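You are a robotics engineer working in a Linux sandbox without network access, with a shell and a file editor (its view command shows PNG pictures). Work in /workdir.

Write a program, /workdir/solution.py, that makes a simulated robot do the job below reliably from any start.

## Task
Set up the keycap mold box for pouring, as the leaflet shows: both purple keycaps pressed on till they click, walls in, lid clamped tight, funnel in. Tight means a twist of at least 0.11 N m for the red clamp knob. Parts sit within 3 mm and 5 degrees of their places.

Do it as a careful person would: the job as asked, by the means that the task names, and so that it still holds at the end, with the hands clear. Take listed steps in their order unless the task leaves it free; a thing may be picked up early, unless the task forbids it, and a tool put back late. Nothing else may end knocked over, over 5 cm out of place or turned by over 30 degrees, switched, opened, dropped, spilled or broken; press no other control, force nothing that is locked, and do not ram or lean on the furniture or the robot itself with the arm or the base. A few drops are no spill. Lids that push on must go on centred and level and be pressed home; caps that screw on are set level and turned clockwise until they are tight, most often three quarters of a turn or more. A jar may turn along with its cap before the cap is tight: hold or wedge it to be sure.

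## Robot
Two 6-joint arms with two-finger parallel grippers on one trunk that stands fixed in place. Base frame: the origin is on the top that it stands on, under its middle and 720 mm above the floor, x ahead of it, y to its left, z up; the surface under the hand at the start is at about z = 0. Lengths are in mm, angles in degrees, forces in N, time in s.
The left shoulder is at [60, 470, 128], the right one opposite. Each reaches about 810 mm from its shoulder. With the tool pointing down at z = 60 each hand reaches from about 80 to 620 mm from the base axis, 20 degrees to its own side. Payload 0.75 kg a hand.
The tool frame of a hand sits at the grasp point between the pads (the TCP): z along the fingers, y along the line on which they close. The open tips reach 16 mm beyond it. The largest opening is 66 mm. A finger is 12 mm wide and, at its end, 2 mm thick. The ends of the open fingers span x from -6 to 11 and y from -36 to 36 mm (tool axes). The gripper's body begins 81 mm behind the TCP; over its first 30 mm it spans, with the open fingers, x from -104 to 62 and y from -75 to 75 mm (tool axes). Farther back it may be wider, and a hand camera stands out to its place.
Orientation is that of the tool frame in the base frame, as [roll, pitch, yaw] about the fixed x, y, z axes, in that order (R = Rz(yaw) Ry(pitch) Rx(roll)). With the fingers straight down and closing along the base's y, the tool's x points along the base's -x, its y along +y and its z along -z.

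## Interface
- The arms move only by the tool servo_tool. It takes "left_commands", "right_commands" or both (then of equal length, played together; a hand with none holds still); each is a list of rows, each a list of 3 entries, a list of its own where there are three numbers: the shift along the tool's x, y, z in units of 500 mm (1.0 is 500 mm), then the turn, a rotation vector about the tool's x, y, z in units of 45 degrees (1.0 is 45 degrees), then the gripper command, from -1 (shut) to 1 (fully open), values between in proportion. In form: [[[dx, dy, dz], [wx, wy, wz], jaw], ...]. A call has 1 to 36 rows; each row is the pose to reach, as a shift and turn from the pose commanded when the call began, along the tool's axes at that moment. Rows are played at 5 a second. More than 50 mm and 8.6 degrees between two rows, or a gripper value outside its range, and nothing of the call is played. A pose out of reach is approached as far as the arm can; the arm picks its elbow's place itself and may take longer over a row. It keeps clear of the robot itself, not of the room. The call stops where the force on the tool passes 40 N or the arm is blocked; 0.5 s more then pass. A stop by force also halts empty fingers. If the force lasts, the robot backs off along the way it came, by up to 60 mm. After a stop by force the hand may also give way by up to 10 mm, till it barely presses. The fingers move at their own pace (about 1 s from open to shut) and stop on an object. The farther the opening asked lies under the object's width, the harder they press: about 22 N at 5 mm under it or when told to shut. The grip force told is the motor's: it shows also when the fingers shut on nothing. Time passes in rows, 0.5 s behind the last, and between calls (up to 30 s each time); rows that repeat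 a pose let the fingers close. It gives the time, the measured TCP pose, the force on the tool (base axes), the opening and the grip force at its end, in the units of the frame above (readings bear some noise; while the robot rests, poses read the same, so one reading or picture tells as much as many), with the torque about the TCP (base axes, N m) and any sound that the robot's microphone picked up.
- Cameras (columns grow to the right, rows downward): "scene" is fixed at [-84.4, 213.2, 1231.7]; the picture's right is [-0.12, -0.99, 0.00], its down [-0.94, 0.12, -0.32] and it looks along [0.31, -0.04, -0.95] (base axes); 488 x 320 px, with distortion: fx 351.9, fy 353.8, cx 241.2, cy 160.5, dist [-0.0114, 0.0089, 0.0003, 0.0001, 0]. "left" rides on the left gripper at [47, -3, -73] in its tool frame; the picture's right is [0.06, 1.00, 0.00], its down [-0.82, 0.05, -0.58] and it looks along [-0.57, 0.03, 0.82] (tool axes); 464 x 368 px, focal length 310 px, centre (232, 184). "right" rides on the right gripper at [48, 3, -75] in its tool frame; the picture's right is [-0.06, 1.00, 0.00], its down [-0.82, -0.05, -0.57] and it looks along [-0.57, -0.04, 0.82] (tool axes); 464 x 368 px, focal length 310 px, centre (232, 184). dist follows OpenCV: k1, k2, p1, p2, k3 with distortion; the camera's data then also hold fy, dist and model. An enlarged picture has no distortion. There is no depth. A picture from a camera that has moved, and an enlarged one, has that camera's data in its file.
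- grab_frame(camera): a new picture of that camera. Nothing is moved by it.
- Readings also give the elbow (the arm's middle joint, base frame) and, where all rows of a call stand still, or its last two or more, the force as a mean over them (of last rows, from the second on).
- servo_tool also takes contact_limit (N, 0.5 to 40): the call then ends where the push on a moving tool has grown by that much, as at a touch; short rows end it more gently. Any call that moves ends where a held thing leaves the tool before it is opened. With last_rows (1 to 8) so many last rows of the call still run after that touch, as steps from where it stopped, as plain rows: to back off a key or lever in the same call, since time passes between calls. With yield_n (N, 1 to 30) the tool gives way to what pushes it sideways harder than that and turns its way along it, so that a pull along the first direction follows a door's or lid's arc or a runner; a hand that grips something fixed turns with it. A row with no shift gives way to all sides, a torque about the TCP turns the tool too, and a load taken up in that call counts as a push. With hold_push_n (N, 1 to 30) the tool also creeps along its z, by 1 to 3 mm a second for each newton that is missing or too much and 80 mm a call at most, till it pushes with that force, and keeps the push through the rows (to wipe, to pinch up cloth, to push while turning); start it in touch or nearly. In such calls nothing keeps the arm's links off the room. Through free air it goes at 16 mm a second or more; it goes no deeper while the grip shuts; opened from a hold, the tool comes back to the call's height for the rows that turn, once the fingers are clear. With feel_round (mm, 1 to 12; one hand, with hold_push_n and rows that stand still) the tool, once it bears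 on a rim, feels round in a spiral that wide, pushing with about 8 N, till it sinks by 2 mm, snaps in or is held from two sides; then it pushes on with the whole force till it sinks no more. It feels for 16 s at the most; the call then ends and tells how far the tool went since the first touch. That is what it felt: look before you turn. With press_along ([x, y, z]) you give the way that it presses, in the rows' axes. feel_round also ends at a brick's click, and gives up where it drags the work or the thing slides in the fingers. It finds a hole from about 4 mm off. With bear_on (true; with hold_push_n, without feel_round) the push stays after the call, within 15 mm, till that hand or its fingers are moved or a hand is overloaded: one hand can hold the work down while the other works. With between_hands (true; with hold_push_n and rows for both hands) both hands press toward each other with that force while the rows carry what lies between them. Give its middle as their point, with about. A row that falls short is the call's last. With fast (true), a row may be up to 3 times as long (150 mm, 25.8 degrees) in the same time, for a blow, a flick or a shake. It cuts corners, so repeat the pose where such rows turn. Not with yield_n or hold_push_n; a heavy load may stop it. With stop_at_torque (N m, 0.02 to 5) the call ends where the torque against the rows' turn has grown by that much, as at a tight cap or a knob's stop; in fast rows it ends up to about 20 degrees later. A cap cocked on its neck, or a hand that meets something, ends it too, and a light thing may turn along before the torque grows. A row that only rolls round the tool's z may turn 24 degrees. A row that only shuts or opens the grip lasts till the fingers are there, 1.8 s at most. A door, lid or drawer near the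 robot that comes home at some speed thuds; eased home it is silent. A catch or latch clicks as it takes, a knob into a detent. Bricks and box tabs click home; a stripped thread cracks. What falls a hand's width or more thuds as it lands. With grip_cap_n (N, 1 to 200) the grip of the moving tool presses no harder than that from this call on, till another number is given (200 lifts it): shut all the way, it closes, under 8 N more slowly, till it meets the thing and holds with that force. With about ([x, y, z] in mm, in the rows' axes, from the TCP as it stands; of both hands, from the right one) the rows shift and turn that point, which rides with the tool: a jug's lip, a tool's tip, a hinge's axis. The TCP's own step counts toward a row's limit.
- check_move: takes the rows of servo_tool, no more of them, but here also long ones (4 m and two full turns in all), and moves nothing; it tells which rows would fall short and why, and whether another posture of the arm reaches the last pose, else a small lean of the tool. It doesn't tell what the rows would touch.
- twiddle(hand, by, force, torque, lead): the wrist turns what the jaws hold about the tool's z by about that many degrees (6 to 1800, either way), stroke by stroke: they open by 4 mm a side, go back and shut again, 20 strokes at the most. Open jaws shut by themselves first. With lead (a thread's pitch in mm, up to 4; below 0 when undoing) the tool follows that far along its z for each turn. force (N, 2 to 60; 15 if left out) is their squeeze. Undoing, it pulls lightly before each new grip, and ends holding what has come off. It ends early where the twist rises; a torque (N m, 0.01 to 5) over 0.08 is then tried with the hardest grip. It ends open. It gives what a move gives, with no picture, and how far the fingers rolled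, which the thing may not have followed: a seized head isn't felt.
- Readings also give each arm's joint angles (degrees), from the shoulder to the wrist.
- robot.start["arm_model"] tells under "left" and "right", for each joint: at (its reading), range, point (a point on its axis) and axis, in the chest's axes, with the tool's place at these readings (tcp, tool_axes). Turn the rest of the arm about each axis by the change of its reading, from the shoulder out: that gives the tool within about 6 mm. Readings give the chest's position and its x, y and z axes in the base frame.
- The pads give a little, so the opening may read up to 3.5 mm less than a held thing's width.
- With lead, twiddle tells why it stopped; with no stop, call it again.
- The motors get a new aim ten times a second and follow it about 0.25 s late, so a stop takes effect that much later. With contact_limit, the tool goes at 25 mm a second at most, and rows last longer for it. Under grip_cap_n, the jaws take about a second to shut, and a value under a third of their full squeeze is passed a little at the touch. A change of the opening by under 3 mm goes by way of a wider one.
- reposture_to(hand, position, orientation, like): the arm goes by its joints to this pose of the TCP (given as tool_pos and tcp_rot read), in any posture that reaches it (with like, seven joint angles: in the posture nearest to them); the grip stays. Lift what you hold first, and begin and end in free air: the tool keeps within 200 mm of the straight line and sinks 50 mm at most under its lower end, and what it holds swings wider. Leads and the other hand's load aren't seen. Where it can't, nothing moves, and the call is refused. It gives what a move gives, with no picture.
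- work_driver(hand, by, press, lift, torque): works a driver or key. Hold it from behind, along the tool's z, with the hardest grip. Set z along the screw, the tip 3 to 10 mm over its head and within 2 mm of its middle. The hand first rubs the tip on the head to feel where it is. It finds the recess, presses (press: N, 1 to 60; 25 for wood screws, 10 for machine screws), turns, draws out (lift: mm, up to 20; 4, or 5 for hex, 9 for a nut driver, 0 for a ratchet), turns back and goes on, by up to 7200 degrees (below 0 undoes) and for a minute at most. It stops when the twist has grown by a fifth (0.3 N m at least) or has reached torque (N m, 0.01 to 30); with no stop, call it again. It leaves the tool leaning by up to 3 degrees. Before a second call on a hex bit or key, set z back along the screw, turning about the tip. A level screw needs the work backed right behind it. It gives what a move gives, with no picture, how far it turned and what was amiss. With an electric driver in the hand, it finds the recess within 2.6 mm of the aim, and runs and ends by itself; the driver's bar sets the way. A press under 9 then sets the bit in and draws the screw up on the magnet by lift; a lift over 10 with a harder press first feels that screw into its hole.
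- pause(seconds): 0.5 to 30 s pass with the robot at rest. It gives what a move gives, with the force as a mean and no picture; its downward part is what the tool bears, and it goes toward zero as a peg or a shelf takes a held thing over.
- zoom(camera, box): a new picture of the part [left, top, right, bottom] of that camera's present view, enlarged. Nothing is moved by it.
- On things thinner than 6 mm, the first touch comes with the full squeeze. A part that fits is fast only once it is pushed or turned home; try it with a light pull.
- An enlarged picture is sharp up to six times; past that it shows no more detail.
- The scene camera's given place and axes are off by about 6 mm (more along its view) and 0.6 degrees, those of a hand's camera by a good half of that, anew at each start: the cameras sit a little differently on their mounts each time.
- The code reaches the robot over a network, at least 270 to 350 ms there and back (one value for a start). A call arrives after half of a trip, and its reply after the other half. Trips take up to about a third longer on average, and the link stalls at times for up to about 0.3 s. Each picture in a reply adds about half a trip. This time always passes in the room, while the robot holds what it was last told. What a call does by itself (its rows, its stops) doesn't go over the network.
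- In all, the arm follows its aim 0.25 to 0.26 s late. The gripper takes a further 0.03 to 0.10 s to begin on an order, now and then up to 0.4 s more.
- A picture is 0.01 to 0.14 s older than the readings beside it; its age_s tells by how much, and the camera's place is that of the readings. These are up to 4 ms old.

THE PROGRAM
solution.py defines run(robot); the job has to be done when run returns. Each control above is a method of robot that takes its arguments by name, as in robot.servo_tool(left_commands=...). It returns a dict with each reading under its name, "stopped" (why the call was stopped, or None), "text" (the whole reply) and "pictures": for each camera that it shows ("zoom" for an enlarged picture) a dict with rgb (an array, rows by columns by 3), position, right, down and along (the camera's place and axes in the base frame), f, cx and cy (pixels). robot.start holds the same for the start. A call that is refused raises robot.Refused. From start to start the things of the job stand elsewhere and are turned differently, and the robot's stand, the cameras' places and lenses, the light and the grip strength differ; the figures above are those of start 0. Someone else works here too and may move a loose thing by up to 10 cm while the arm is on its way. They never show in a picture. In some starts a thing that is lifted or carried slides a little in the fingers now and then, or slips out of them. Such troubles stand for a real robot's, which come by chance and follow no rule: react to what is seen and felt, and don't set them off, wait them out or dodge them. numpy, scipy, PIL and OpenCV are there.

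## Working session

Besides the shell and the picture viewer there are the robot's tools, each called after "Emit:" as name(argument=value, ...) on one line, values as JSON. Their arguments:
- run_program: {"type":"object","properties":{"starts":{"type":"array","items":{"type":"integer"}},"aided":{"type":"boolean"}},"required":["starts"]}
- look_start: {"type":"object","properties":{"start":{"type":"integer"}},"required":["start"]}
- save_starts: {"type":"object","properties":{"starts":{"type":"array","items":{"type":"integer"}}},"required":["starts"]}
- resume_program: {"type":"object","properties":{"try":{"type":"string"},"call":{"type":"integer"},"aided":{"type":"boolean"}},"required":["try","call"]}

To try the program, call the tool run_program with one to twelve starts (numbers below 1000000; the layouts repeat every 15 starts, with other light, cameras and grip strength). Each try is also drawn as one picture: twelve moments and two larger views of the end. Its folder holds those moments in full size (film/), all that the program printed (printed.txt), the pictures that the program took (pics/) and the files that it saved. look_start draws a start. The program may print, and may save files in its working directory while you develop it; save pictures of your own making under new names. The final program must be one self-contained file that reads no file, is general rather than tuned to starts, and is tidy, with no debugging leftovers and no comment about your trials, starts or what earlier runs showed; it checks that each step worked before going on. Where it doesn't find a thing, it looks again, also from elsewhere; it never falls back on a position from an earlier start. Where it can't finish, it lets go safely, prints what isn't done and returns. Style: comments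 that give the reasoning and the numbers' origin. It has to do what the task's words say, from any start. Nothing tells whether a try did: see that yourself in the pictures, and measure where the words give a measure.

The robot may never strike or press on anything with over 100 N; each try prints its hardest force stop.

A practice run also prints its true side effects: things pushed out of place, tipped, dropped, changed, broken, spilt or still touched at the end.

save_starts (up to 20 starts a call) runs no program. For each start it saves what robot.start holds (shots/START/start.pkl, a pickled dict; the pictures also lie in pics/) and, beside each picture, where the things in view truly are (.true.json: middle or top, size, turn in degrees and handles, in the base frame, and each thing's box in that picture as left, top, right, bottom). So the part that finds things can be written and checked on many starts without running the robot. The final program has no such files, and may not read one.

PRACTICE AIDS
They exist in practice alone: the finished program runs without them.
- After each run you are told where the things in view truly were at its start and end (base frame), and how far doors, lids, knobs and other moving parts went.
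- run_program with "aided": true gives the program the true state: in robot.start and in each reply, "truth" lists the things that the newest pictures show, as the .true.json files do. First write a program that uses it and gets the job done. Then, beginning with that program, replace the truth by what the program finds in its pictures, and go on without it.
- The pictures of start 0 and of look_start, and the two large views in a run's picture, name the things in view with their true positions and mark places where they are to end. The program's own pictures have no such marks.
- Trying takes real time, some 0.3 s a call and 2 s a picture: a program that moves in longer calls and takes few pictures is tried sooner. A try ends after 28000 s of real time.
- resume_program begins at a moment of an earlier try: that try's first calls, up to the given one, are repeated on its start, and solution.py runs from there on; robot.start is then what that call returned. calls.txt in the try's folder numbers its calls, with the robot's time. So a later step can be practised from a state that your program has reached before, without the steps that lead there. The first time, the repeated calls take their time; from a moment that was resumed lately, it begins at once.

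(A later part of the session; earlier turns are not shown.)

Emit:
run_program(starts=[0], aided=true)

```text
start 0: the program ran to its end; ended at 5 s after 8 calls; force stops 0; side effects: none; picture: runs/003_start0/film.png
truly, at the start (base frame, mm): mold box base middle [189.0, 39.0, 40.0], turned 103.0 degrees; long mold wall middle [328.0, 364.0, 24.0], turned -90.0 degrees; short mold wall middle [328.0, 272.0, 24.0], turned -90.0 degrees; long mold wall middle [273.0, 364.0, 24.0], turned -90.0 degrees; short mold wall middle [273.0, 272.0, 24.0], turned -90.0 degrees; white mold lid middle [309.0, -69.0, 18.0], turned -90.0 degrees; yellow pouring funnel middle [233.0, -150.0, 28.0], turned -22.0 degrees; purple master keycap middle [399.0, 240.0, 8.0], turned -17.0 degrees; red clamp knob middle [357.0, 109.0, 14.0], turned -110.0 degrees; purple master keycap middle [348.0, 203.0, 15.0], turned -97.0 degrees; red clamp knob middle [150.0, 225.0, 11.0], turned 136.0 degrees; folded purple t-shirt middle [321.0, -331.0, 31.0], turned -89.0 degrees; folded purple t-shirt middle [314.0, -326.0, 10.0], turned -91.0 degrees; teal t-shirt middle [556.0, -339.0, 28.0]; mold box kit board middle [268.0, 134.0, 11.0], turned -90.0 degrees; leaflet middle [534.0, 548.0, 133.0], turned -85.0 degrees
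truly, at the end (base frame, mm): mold box base middle [189.0, 39.0, 40.0], turned 103.0 degrees; long mold wall middle [328.0, 364.0, 24.0], turned -90.0 degrees; short mold wall middle [328.0, 272.0, 24.0], turned -90.0 degrees; long mold wall middle [273.0, 364.0, 24.0], turned -90.0 degrees; short mold wall middle [273.0, 272.0, 24.0], turned -90.0 degrees; white mold lid middle [309.0, -69.0, 18.0], turned -90.0 degrees; yellow pouring funnel middle [233.0, -150.0, 28.0], turned -22.0 degrees; purple master keycap middle [399.0, 240.0, 8.0], turned -17.0 degrees; red clamp knob middle [357.0, 109.0, 14.0], turned -110.0 degrees; purple master keycap middle [348.0, 203.0, 15.0], turned -97.0 degrees; red clamp knob middle [150.0, 225.0, 11.0], turned 136.0 degrees; folded purple t-shirt middle [321.0, -331.0, 31.0], turned -89.0 degrees; folded purple t-shirt middle [314.0, -326.0, 10.0], turned -91.0 degrees; leaflet middle [534.0, 548.0, 133.0], turned -85.0 degrees; orange t-shirt middle [308.0, 619.0, 28.0]; teal t-shirt middle [556.0, -339.0, 28.0]
{'position': array([ -84.4,  213.2, 1231.7]), 'right': array([-0.123 , -0.9924,  0.    ]), 'down': array([-0.9417,  0.1167, -0.3156]), 'along': array([ 0.3132, -0.0388, -0.9489]), 'f': 1131.1, 'cx': 658.8, 'cy': 338.6, 'age_s': 0.089} (321, 488, 3)
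3.21 times; it has an f, cx and cy of its own
time: 2.2
left_tool_pos: [338.9, 498.6, 265.5]
left_tcp_rot: [179.9, -25.9, 179.9]
left_wrist_force: [-8.6, -0.5, -6.3]
left_torque: [-0.03, -0.21, 0.0]
left_gripper_width: 66.3
left_grip_force: 0.0
left_joint angles: [-4.4, 1.5, 0.0, 84.9, -2.3, 119.4, -5.3]
left_elbow: [126.8, 474.2, 424.9]
right_tool_pos: [395.0, -469.3, 203.3]
right_tcp_rot: [180.0, -0.9, -179.7]
right_wrist_force: [0.9, 0.0, 1.1]
right_torque: [0.09, 0.1, 0.03]
right_gripper_width: 66.2
right_grip_force: 0.0
right_joint angles: [0.1, -3.8, 0.0, 99.2, 0.0, 85.5, -0.2]
right_elbow: [98.8, -471.8, 428.4]
chest position: [0.0, 0.0, 128.0]
chest axes: [[1.0, 0.0, 0.0], [0.0, 1.0, 0.0], [0.0, 0.0, 1.0]]
taken
dict_keys(['stopped', 'text', 'taken', 'truth', 'pictures'])
{'position': array([328.3, 496.4, 352.7]), 'right': array([-0.0534,  0.9982,  0.0267]), 'down': array([0.986 , 0.0484, 0.1594]), 'along': array([ 0.1579,  0.0348, -0.9869]), 'f': 620.5, 'cx': 464.0, 'cy': 368.0, 'age_s': 0.076} (368, 464, 3)
{'position': array([328.4, 496.4, 352.7]), 'right': array([-0.0534,  0.9982,  0.0267]), 'down': array([0.986 , 0.0484, 0.1596]), 'along': array([ 0.1581,  0.0349, -0.9868]), 'f': 620.5, 'cx': 0.0, 'cy': 368.0, 'age_s': 0.069} (368, 464, 3)
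{'position': array([328.4, 496.4, 352.8]), 'right': array([-0.0534,  0.9982,  0.0268]), 'down': array([0.986 , 0.0485, 0.1598]), 'along': array([ 0.1583,  0.035 , -0.9868]), 'f': 620.5, 'cx': 464.0, 'cy': 0.0, 'age_s': 0.095} (368, 464, 3)
{'position': array([328.5, 496.5, 352.9]), 'right': array([-0.0535,  0.9982,  0.0268]), 'down': array([0.9859, 0.0485, 0.16  ]), 'along': array([ 0.1585,  0.035 , -0.9868]), 'f': 620.5, 'cx': 0.0, 'cy': 0.0, 'age_s': 0.087} (368, 464, 3)
{'position': array([328.5, 496.5, 352.9]), 'right': array([-0.0535,  0.9982,  0.0269]), 'down': array([0.9859, 0.0485, 0.1602]), 'along': array([ 0.1586,  0.0351, -0.9867]), 'f': 620.5, 'cx': 232.0, 'cy': 184.0, 'age_s': 0.07} (368, 464, 3)
```

```bash
cd /workdir; ls -R runs/003_start0; cat runs/003_start0/calls.txt
```

```text
runs/003_start0:
calls.txt
film
film.png
pics
printed.txt
solution.py
z_0.png
z_1.png
z_2.png
z_3.png
z_4.png
z_scene.png

runs/003_start0/film:
00_0s.png
01_0s.png
02_0s.png
03_5s.png
04_5s.png
05_5s.png
06_5s.png
07_5s.png
08_5s.png
09_5s.png
10_5s.png
11_5s.png

runs/003_start0/pics:
000_left.json
000_left.png
000_right.json
000_right.png
000_scene.json
000_scene.png
001_zoom.json
001_zoom.png
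003_left.json
003_left.png
004_zoom.json
004_zoom.png
005_zoom.json
005_zoom.png
006_zoom.json
006_zoom.png
007_zoom.json
007_zoom.png
008_zoom.json
008_zoom.png
1 0.2 s zoom
2 2.2 s reposture_to
3 2.5 s grab_frame
4 2.9 s zoom
5 3.5 s zoom
6 4.0 s zoom
7 4.6 s zoom
8 5.2 s zoom
```

View /workdir/runs/003_start0/film.png

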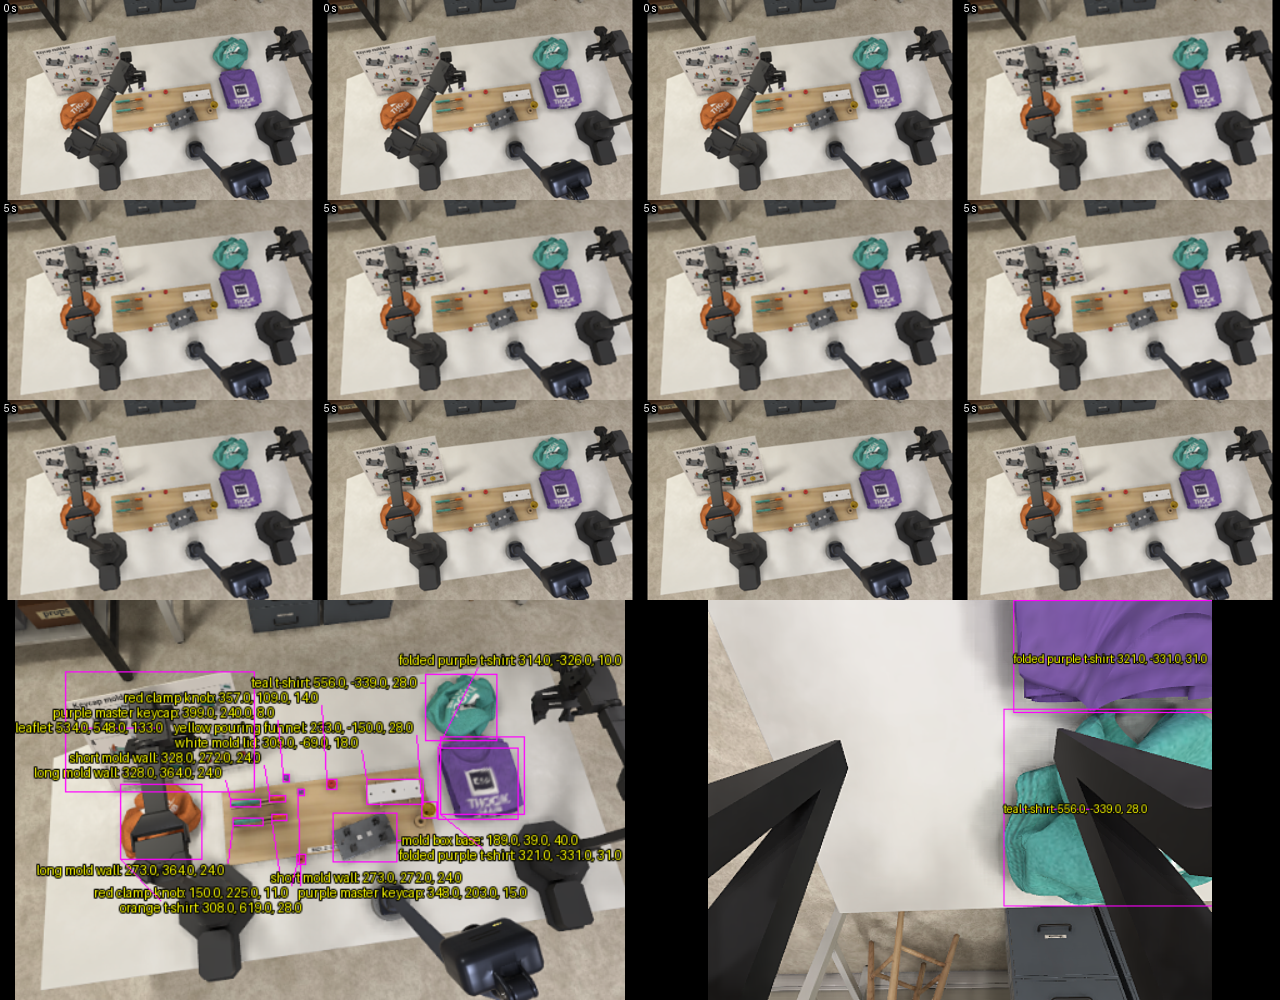

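```bash
cd /workdir; cat > solution.py <<'E'
import numpy as np
from PIL import Image
from scipy.spatial.transform import Rotation as Rot
def mosaic(robot,cam,box,nx,ny,name):
    x0,y0,x1,y1=box; w=(x1-x0)/nx; h=(y1-y0)/ny; rows=[]
    for j in range(ny):
        row=[]
        for i in range(nx):
            r=robot.zoom(camera=cam,box=[x0+i*w,y0+j*h,x0+(i+1)*w,y0+(j+1)*h]); row.append(r['pictures']['zoom']['rgb'])
        rows.append(np.hstack(row))
    Image.fromarray(np.vstack(rows)).save(name)
def run(robot):
    r=robot.reposture_to(hand='left',position=[220,140,200],orientation=[180,-10,180]); print(r['text'])
    mosaic(robot,'scene',[60,20,243,140],3,3,'leaf.png')
    r=robot.reposture_to(hand='left',position=[240,150,130],orientation=[180,0,180]); print(r['text'])
    robot.pause(seconds=1)
    mosaic(robot,'left',[0,0,464,368],3,3,'base.png')
    r=robot.reposture_to(hand='left',position=[330,460,230],orientation=[180,30,180]); print(r['text'])
    mosaic(robot,'left',[0,0,464,368],3,3,'leaf2.png')
E
```

```text
(no output)
```

Emit:
run_program(starts=[1], aided=true)

```text
start 1: the program ran to its end; ended at 23 s after 31 calls; force stops 0; side effects: none; picture: runs/004_start1/film.png
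truly, at the start (base frame, mm): mold box base middle [243.0, 150.0, 40.0], turned 82.0 degrees; long mold wall middle [332.0, 374.0, 24.0], turned -90.0 degrees; short mold wall middle [332.0, 282.0, 24.0], turned -90.0 degrees; long mold wall middle [277.0, 374.0, 24.0], turned -90.0 degrees; short mold wall middle [277.0, 282.0, 24.0], turned -90.0 degrees; white mold lid middle [312.0, -58.0, 18.0], turned -90.0 degrees; yellow pouring funnel middle [359.0, 99.0, 28.0], turned -73.0 degrees; purple master keycap middle [360.0, 344.0, 15.0], turned 130.0 degrees; red clamp knob middle [176.0, 26.0, 14.0], turned -153.0 degrees; purple master keycap middle [433.0, 190.0, 8.0], turned -163.0 degrees; red clamp knob middle [340.0, 217.0, 14.0], turned -128.0 degrees; folded purple t-shirt middle [321.0, -331.0, 31.0], turned -89.0 degrees; folded purple t-shirt middle [314.0, -326.0, 10.0], turned -91.0 degrees; teal t-shirt middle [556.0, -339.0, 28.0]; leaflet middle [523.0, 465.0, 133.0], turned -89.0 degrees; orange t-shirt middle [308.0, 619.0, 28.0]
truly, at the end (base frame, mm): mold box base middle [243.0, 150.0, 40.0], turned 82.0 degrees; long mold wall middle [332.0, 374.0, 24.0], turned -90.0 degrees; short mold wall middle [332.0, 282.0, 24.0], turned -90.0 degrees; long mold wall middle [277.0, 374.0, 24.0], turned -90.0 degrees; short mold wall middle [277.0, 282.0, 24.0], turned -90.0 degrees; white mold lid middle [312.0, -58.0, 18.0], turned -90.0 degrees; yellow pouring funnel middle [359.0, 99.0, 28.0], turned -73.0 degrees; purple master keycap middle [360.0, 344.0, 15.0], turned 130.0 degrees; red clamp knob middle [176.0, 26.0, 14.0], turned -153.0 degrees; purple master keycap middle [433.0, 190.0, 8.0], turned -163.0 degrees; red clamp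 knob middle [340.0, 217.0, 14.0], turned -128.0 degrees; folded purple t-shirt middle [321.0, -331.0, 31.0], turned -89.0 degrees; leaflet middle [523.0, 465.0, 133.0], turned -89.0 degrees; orange t-shirt middle [308.0, 619.0, 28.0]; folded purple t-shirt middle [314.0, -326.0, 10.0], turned -91.0 degrees; teal t-shirt middle [556.0, -339.0, 28.0]
time: 1.7
left_tool_pos: [219.3, 144.2, 194.1]
left_tcp_rot: [178.7, -10.6, -179.8]
left_wrist_force: [-4.9, 7.8, -2.6]
left_torque: [0.25, 0.08, -0.08]
left_gripper_width: 66.2
left_grip_force: 0.1
left_joint angles: [59.3, 5.1, 0.0, 90.9, 8.5, 90.6, 58.9]
left_elbow: [105.0, 398.4, 422.1]
right_tool_pos: [395.3, -470.0, 203.2]
right_tcp_rot: [-179.9, -0.8, 179.9]
right_wrist_force: [1.9, 0.3, 1.2]
right_torque: [0.02, 0.16, -0.02]
right_gripper_width: 66.0
right_grip_force: 0.1
right_joint angles: [0.1, -3.8, 0.0, 99.2, -0.1, 85.4, 0.1]
right_elbow: [99.4, -472.8, 433.8]
chest position: [0.0, 0.0, 127.9]
chest axes: [[1.0, 0.0, 0.0], [0.0, 1.0, 0.0], [0.0, 0.0, 1.0]]
time: 8.6
left_tool_pos: [240.1, 150.5, 126.0]
left_tcp_rot: [179.1, -0.7, -179.7]
left_wrist_force: [2.3, -4.2, 2.5]
left_torque: [0.16, 0.18, 0.03]
left_gripper_width: 66.2
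left_grip_force: 0.0
left_joint angles: [60.5, 5.2, 0.0, 103.4, 0.3, 72.6, 60.7]
left_elbow: [104.3, 394.7, 420.8]
right_tool_pos: [395.3, -470.0, 203.0]
right_tcp_rot: [-179.8, -0.8, 179.9]
right_wrist_force: [1.5, 0.4, 0.7]
right_torque: [0.01, 0.12, 0.02]
right_gripper_width: 66.0
right_grip_force: 0.1
right_joint angles: [0.1, -3.8, 0.0, 99.3, -0.1, 85.4, 0.1]
right_elbow: [99.5, -467.5, 431.1]
chest position: [0.0, 0.0, 127.9]
chest axes: [[1.0, 0.0, 0.0], [0.0, 1.0, 0.0], [0.0, 0.0, 1.0]]
time: 18.2
left_tool_pos: [330.5, 459.2, 226.5]
left_tcp_rot: [-179.9, 28.8, 179.9]
left_wrist_force: [5.8, -1.0, 4.9]
left_torque: [0.06, 0.24, 0.01]
left_gripper_width: 66.2
left_grip_force: 0.1
left_joint angles: [3.3, -35.5, 0.0, 126.5, -1.7, 60.3, 3.6]
left_elbow: [-66.3, 475.7, 408.3]
right_tool_pos: [395.2, -469.9, 202.9]
right_tcp_rot: [-179.8, -0.7, -180.0]
right_wrist_force: [0.5, -0.1, 0.4]
right_torque: [0.01, 0.04, 0.01]
right_gripper_width: 66.0
right_grip_force: 0.0
right_joint angles: [0.1, -3.8, 0.0, 99.3, -0.2, 85.3, 0.1]
right_elbow: [99.5, -467.5, 431.1]
chest position: [0.0, 0.0, 127.9]
chest axes: [[1.0, 0.0001, 0.0], [-0.0001, 1.0, 0.0], [0.0, 0.0, 1.0]]
```

View /workdir/runs/004_start1/leaf.png

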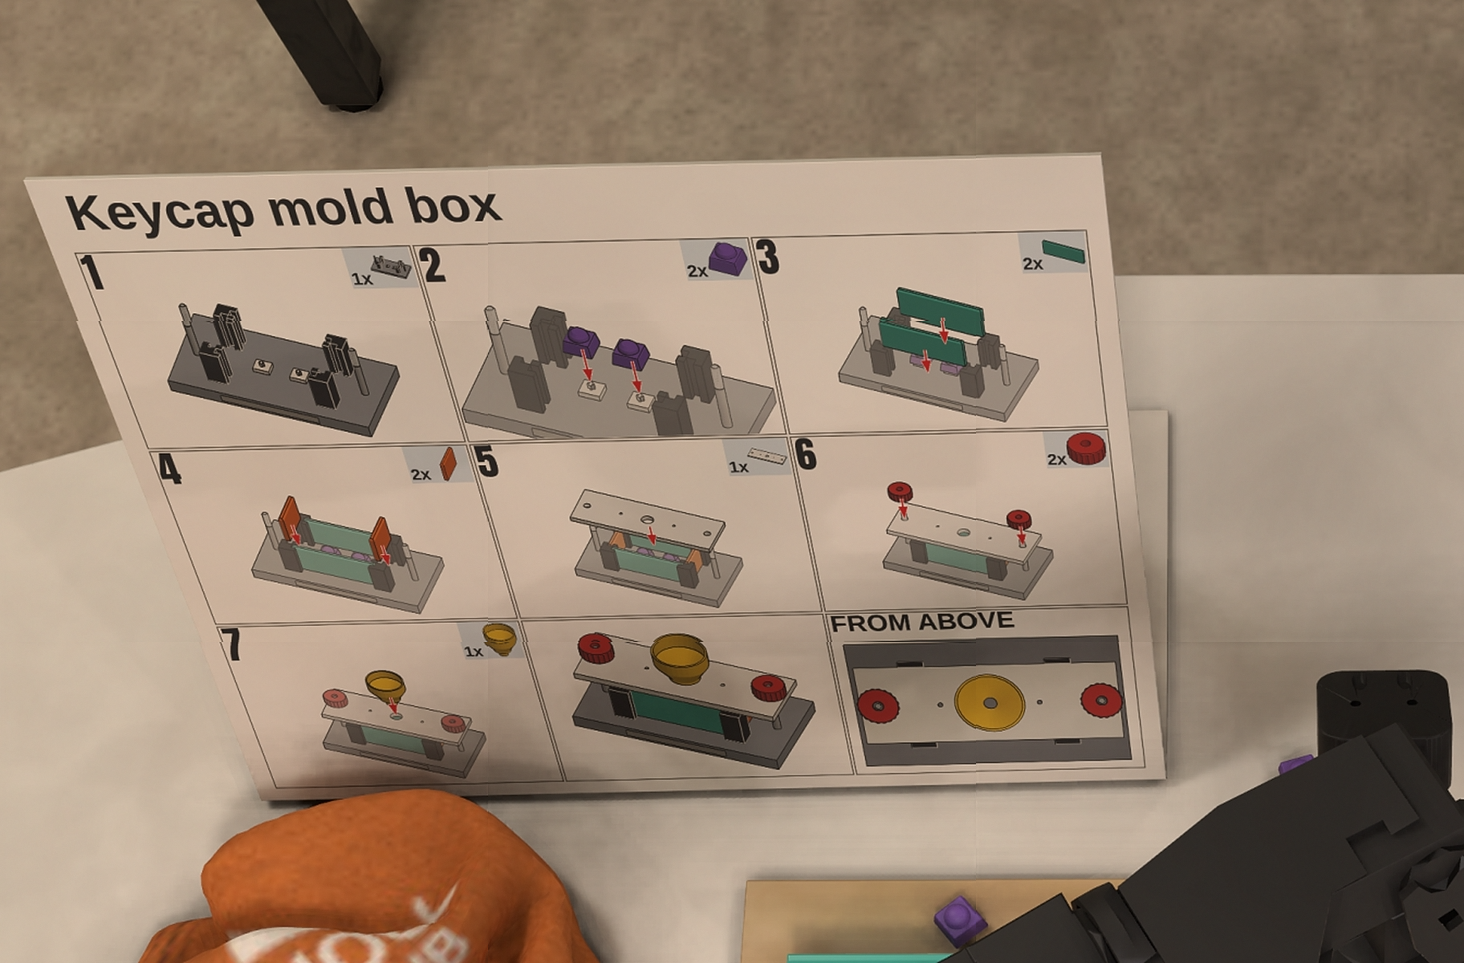

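View /workdir/runs/004_start1/base.png

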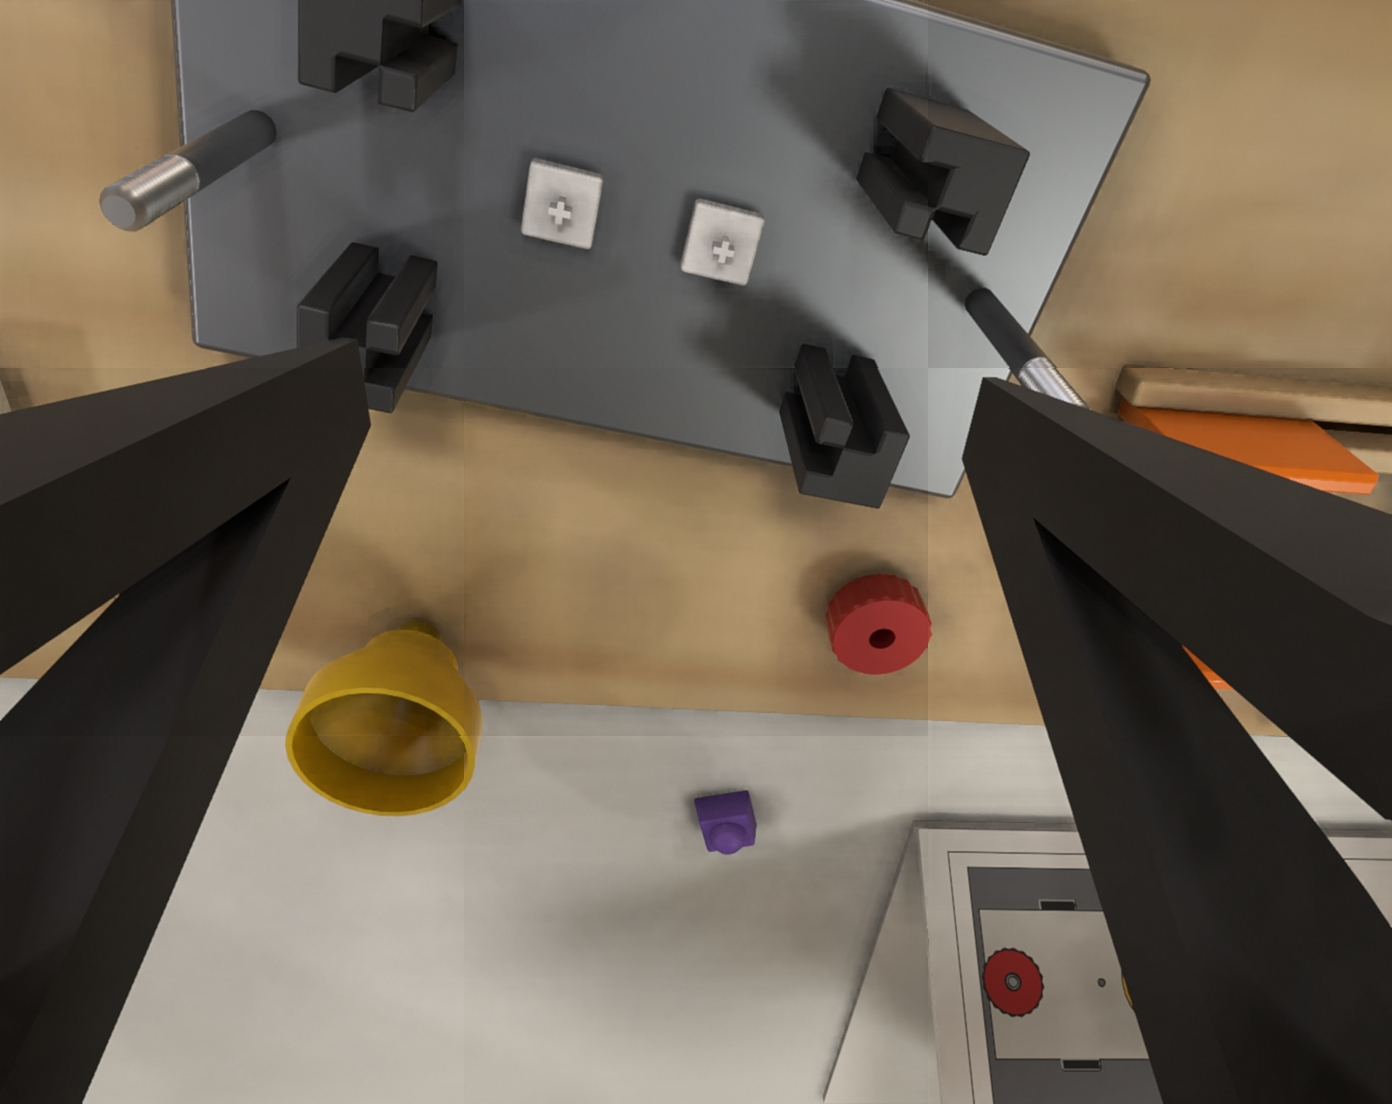

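View /workdir/runs/004_start1/leaf2.png

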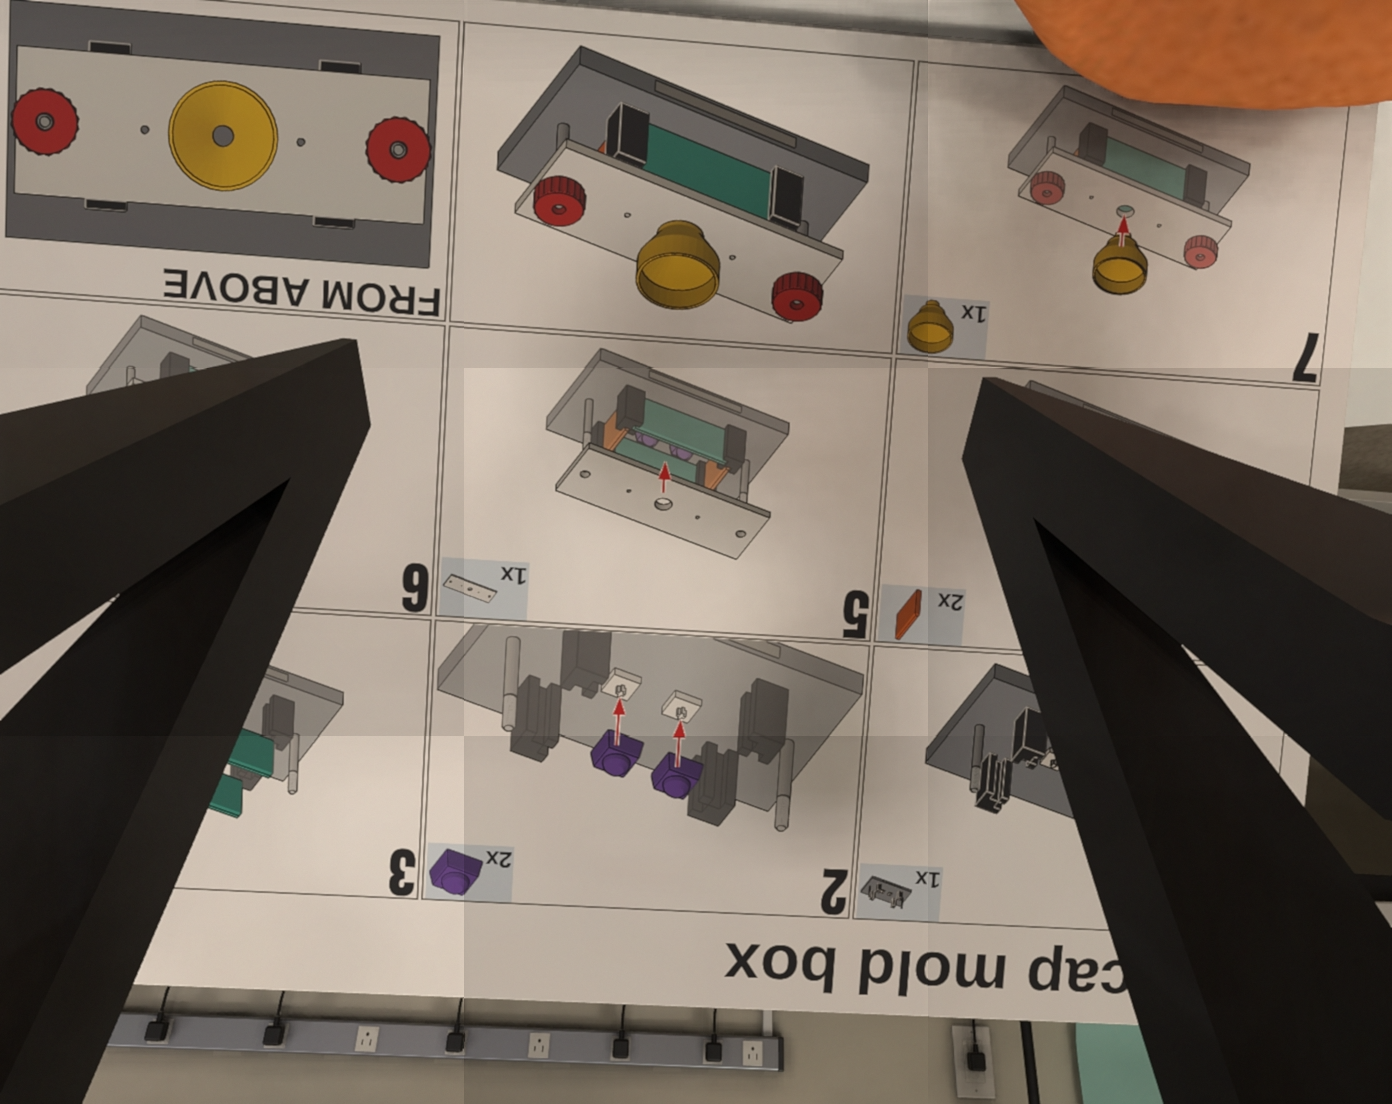

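```bash
mkdir -p /workdir/dev; cd /workdir; cat > dev/exp_common.py <<'E'
import numpy as np, pickle, time
from PIL import Image
from scipy.spatial.transform import Rotation as Rot
LOG=[]
def log(tag,r,**kw):
    d={k:v for k,v in r.items() if k!='pictures'}; d['tag']=tag; d.update(kw); LOG.append(d)
def dump(): pickle.dump(LOG,open('log.pkl','wb'))
def eul(e): return Rot.from_euler('xyz',e,degrees=True).as_matrix()
def mosaic(robot,cam,box,nx,ny,name):
    x0,y0,x1,y1=box; w=(x1-x0)/nx; h=(y1-y0)/ny; rows=[]; first=None
    for j in range(ny):
        row=[]
        for i in range(nx):
            r=robot.zoom(camera=cam,box=[x0+i*w,y0+j*h,x0+(i+1)*w,y0+(j+1)*h]); p=r['pictures']['zoom']; row.append(p['rgb'])
            if first is None: first=dict(p)
        rows.append(np.hstack(row))
    first['rgb']=np.vstack(rows); first['truth']=r.get('truth')
    Image.fromarray(first['rgb']).save(name+'.png'); pickle.dump(first,open(name+'.pkl','wb'))
class Arm:
    def __init__(s,robot,h):
        s.robot=robot; s.h=h; s.jaw=1.0; s.read(robot.start); s.p=s.mp.copy(); s.R=s.mR.copy()
    def read(s,r):
        s.r=r; s.mp=np.array(r[s.h+'_tool_pos']); s.mR=eul(r[s.h+'_tcp_rot']); s.q=np.array(r[s.h+'_joint angles']); s.F=np.array(r[s.h+'_wrist_force']); s.w=r[s.h+'_gripper_width']
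    def repo(s,p,e):
        r=s.robot.reposture_to(hand=s.h,position=list(map(float,p)),orientation=list(map(float,e))); s.p=np.array(p,float); s.R=eul(e); s.read(r); log('repo',r,cp=s.p.copy(),cR=s.R.copy()); return r
    def rows(s,poses,tag='',**kw):
        rows=[]
        for P in poses:
            p,R=P[:2]
            if len(P)>2: s.jaw=P[2]
            rows.append([(s.R.T@(p-s.p)/500).tolist(),(Rot.from_matrix(s.R.T@R).as_rotvec(degrees=True)/45).tolist(),float(s.jaw)])
        r=s.robot.servo_tool(**{s.h+'_commands':rows},**kw)
        s.p=np.array(poses[-1][0],float); s.R=poses[-1][1].copy(); s.read(r); log(tag,r,cp=s.p.copy(),cR=s.R.copy()); return r
    def go(s,p,R=None,step=30,rstep=7,hold=0,jaw=None,tag='go',**kw):
        p=np.array(p,float); R=s.R if R is None else R
        if jaw is not None: s.jaw=jaw
        rv=Rot.from_matrix(s.R.T@R).as_rotvec()
        n=int(max(1,np.ceil(np.linalg.norm(p-s.p)/step),np.ceil(np.degrees(np.linalg.norm(rv))/rstep)))
        poses=[(s.p+(p-s.p)*i/n, s.R@Rot.from_rotvec(rv*i/n).as_matrix()) for i in range(1,n+1)]+[(p,R)]*hold
        for i in range(0,len(poses),36): r=s.rows(poses[i:i+36],tag,**kw)
        return r
def tool(yaw,pitch=0,roll=0):
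    return Rot.from_euler('z',yaw,degrees=True).as_matrix()@eul([180+roll,pitch,180])
E
cat > dev/exp1.py <<'E'
def run(robot):
    t=time.time()
    A=Arm(robot,'left'); log('start',robot.start)
    A.repo([240,150,200],[180,0,180])
    B=np.array([243,150,30.])
    def view(c,yaw,pitch,d,name,n=3):
        R=tool(yaw,pitch); al=R@np.array([-.57,.03,.82]); up=R@np.array([.82,-.05,.58])
        dirn=al+0.28*up; dirn/=np.linalg.norm(dirn)
        cam=c-dirn*d; p=cam-R@np.array([47,-3,-73.])
        A.go([p[0],p[1],max(p[2],200)],R); r=A.go(p,R,hold=5); print(name,p.round(),r['stopped'],A.mp,r.get('pictures',{}).keys(),time.time()-t)
        mosaic(robot,'left',[0,0,464,368],n,n,name)
    view(B,-8,-20,180,'b0')
    view(B,-8,15,200,'b1')
    view(B,-98,-20,180,'b2')
    view(B,-98,20,200,'b3')
    view(B,-53,30,210,'b4')
    view(np.array([305,325,25.]),-45,0,190,'w0')
    view(np.array([305,325,25.]),0,-20,170,'w1')
    view(np.array([312,-58,20.]),-60,0,190,'l0')
    dump(); print(time.time()-t); print(A.r['text'])
E
cat dev/exp_common.py dev/exp1.py > solution.py
```

```text
(no output)
```

Emit:
run_program(starts=[1], aided=true)

```text
start 1: the program ran to its end; ended at 86 s after 89 calls; force stops 0; side effects: none; picture: runs/005_start1/film.png
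truly, at the start (base frame, mm): mold box base middle [243.0, 150.0, 40.0], turned 82.0 degrees; long mold wall middle [332.0, 374.0, 24.0], turned -90.0 degrees; short mold wall middle [332.0, 282.0, 24.0], turned -90.0 degrees; long mold wall middle [277.0, 374.0, 24.0], turned -90.0 degrees; short mold wall middle [277.0, 282.0, 24.0], turned -90.0 degrees; white mold lid middle [312.0, -58.0, 18.0], turned -90.0 degrees; yellow pouring funnel middle [359.0, 99.0, 28.0], turned -73.0 degrees; purple master keycap middle [360.0, 344.0, 15.0], turned 130.0 degrees; red clamp knob middle [176.0, 26.0, 14.0], turned -153.0 degrees; purple master keycap middle [433.0, 190.0, 8.0], turned -163.0 degrees; red clamp knob middle [340.0, 217.0, 14.0], turned -128.0 degrees; folded purple t-shirt middle [321.0, -331.0, 31.0], turned -89.0 degrees; folded purple t-shirt middle [314.0, -326.0, 10.0], turned -91.0 degrees; teal t-shirt middle [556.0, -339.0, 28.0]; leaflet middle [523.0, 465.0, 133.0], turned -89.0 degrees; orange t-shirt middle [308.0, 619.0, 28.0]
truly, at the end (base frame, mm): mold box base middle [243.0, 150.0, 40.0], turned 82.0 degrees; long mold wall middle [332.0, 374.0, 24.0], turned -90.0 degrees; short mold wall middle [332.0, 282.0, 24.0], turned -90.0 degrees; long mold wall middle [277.0, 374.0, 24.0], turned -90.0 degrees; white mold lid middle [312.0, -58.0, 18.0], turned -90.0 degrees; purple master keycap middle [360.0, 344.0, 15.0], turned 130.0 degrees; red clamp knob middle [176.0, 26.0, 14.0], turned -153.0 degrees; purple master keycap middle [433.0, 190.0, 8.0], turned -163.0 degrees; red clamp knob middle [340.0, 217.0, 14.0], turned -128.0 degrees; mold box kit board middle [272.0, 144.0, 11.0], turned -90.0 degrees; folded purple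 t-shirt middle [321.0, -331.0, 31.0], turned -89.0 degrees; folded purple t-shirt middle [314.0, -326.0, 10.0], turned -91.0 degrees; teal t-shirt middle [556.0, -339.0, 28.0]
b0 [265. 147. 125.] None [264.3 147.8 122.9] dict_keys([]) 5.852758407592773
b1 [196. 157. 137.] None [195.1 158.  136.4] dict_keys([]) 23.402075052261353
b2 [240. 128. 125.] None [240.5 127.2 123.7] dict_keys([]) 43.32642436027527
b3 [251. 206. 133.] None [250.1 209.3 130.9] dict_keys([]) 60.12253975868225
b4 [194. 215. 128.] None [193.4 215.7 128. ] dict_keys([]) 77.71382212638855
w0 [294. 336. 132.] None [292.2 334.5 129.8] dict_keys([]) 94.56835865974426
w1 [327. 325. 110.] None [326.4 325.5 109.6] dict_keys([]) 112.16552257537842
l0 [304. -45. 127.] None [305.   -9.5  97.1] dict_keys([]) 132.7278869152069
145.09853625297546
time: 81.5
left_tool_pos: [305.0, -9.5, 97.1]
left_tcp_rot: [-179.4, -4.2, 125.4]
left_wrist_force: [11.0, -20.3, 1.1]
left_mean force: [10.59, -20.06, 1.9]
left_torque: [0.18, 0.23, 0.02]
left_gripper_width: 66.2
left_grip_force: 0.0
left_joint angles: [62.5, 44.5, 0.0, 46.2, 1.2, 93.4, 7.9]
left_elbow: [176.7, 244.9, 298.9]
right_tool_pos: [395.2, -470.0, 203.0]
right_tcp_rot: [-179.8, -0.7, -180.0]
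right_wrist_force: [0.8, 0.8, -0.2]
right_mean force: [0.17, -0.33, 0.06]
right_torque: [0.01, 0.01, 0.0]
right_gripper_width: 66.0
right_grip_force: 0.1
right_joint angles: [0.1, -3.9, 0.0, 99.3, -0.2, 85.3, 0.1]
right_elbow: [100.4, -470.3, 432.0]
left joints allow a turn about the tool's z of: [180.0, -160.0]
chest position: [0.0, 0.0, 127.9]
chest axes: [[1.0, 0.0, 0.0], [0.0, 1.0, 0.0], [0.0, 0.0, 1.0]]
```

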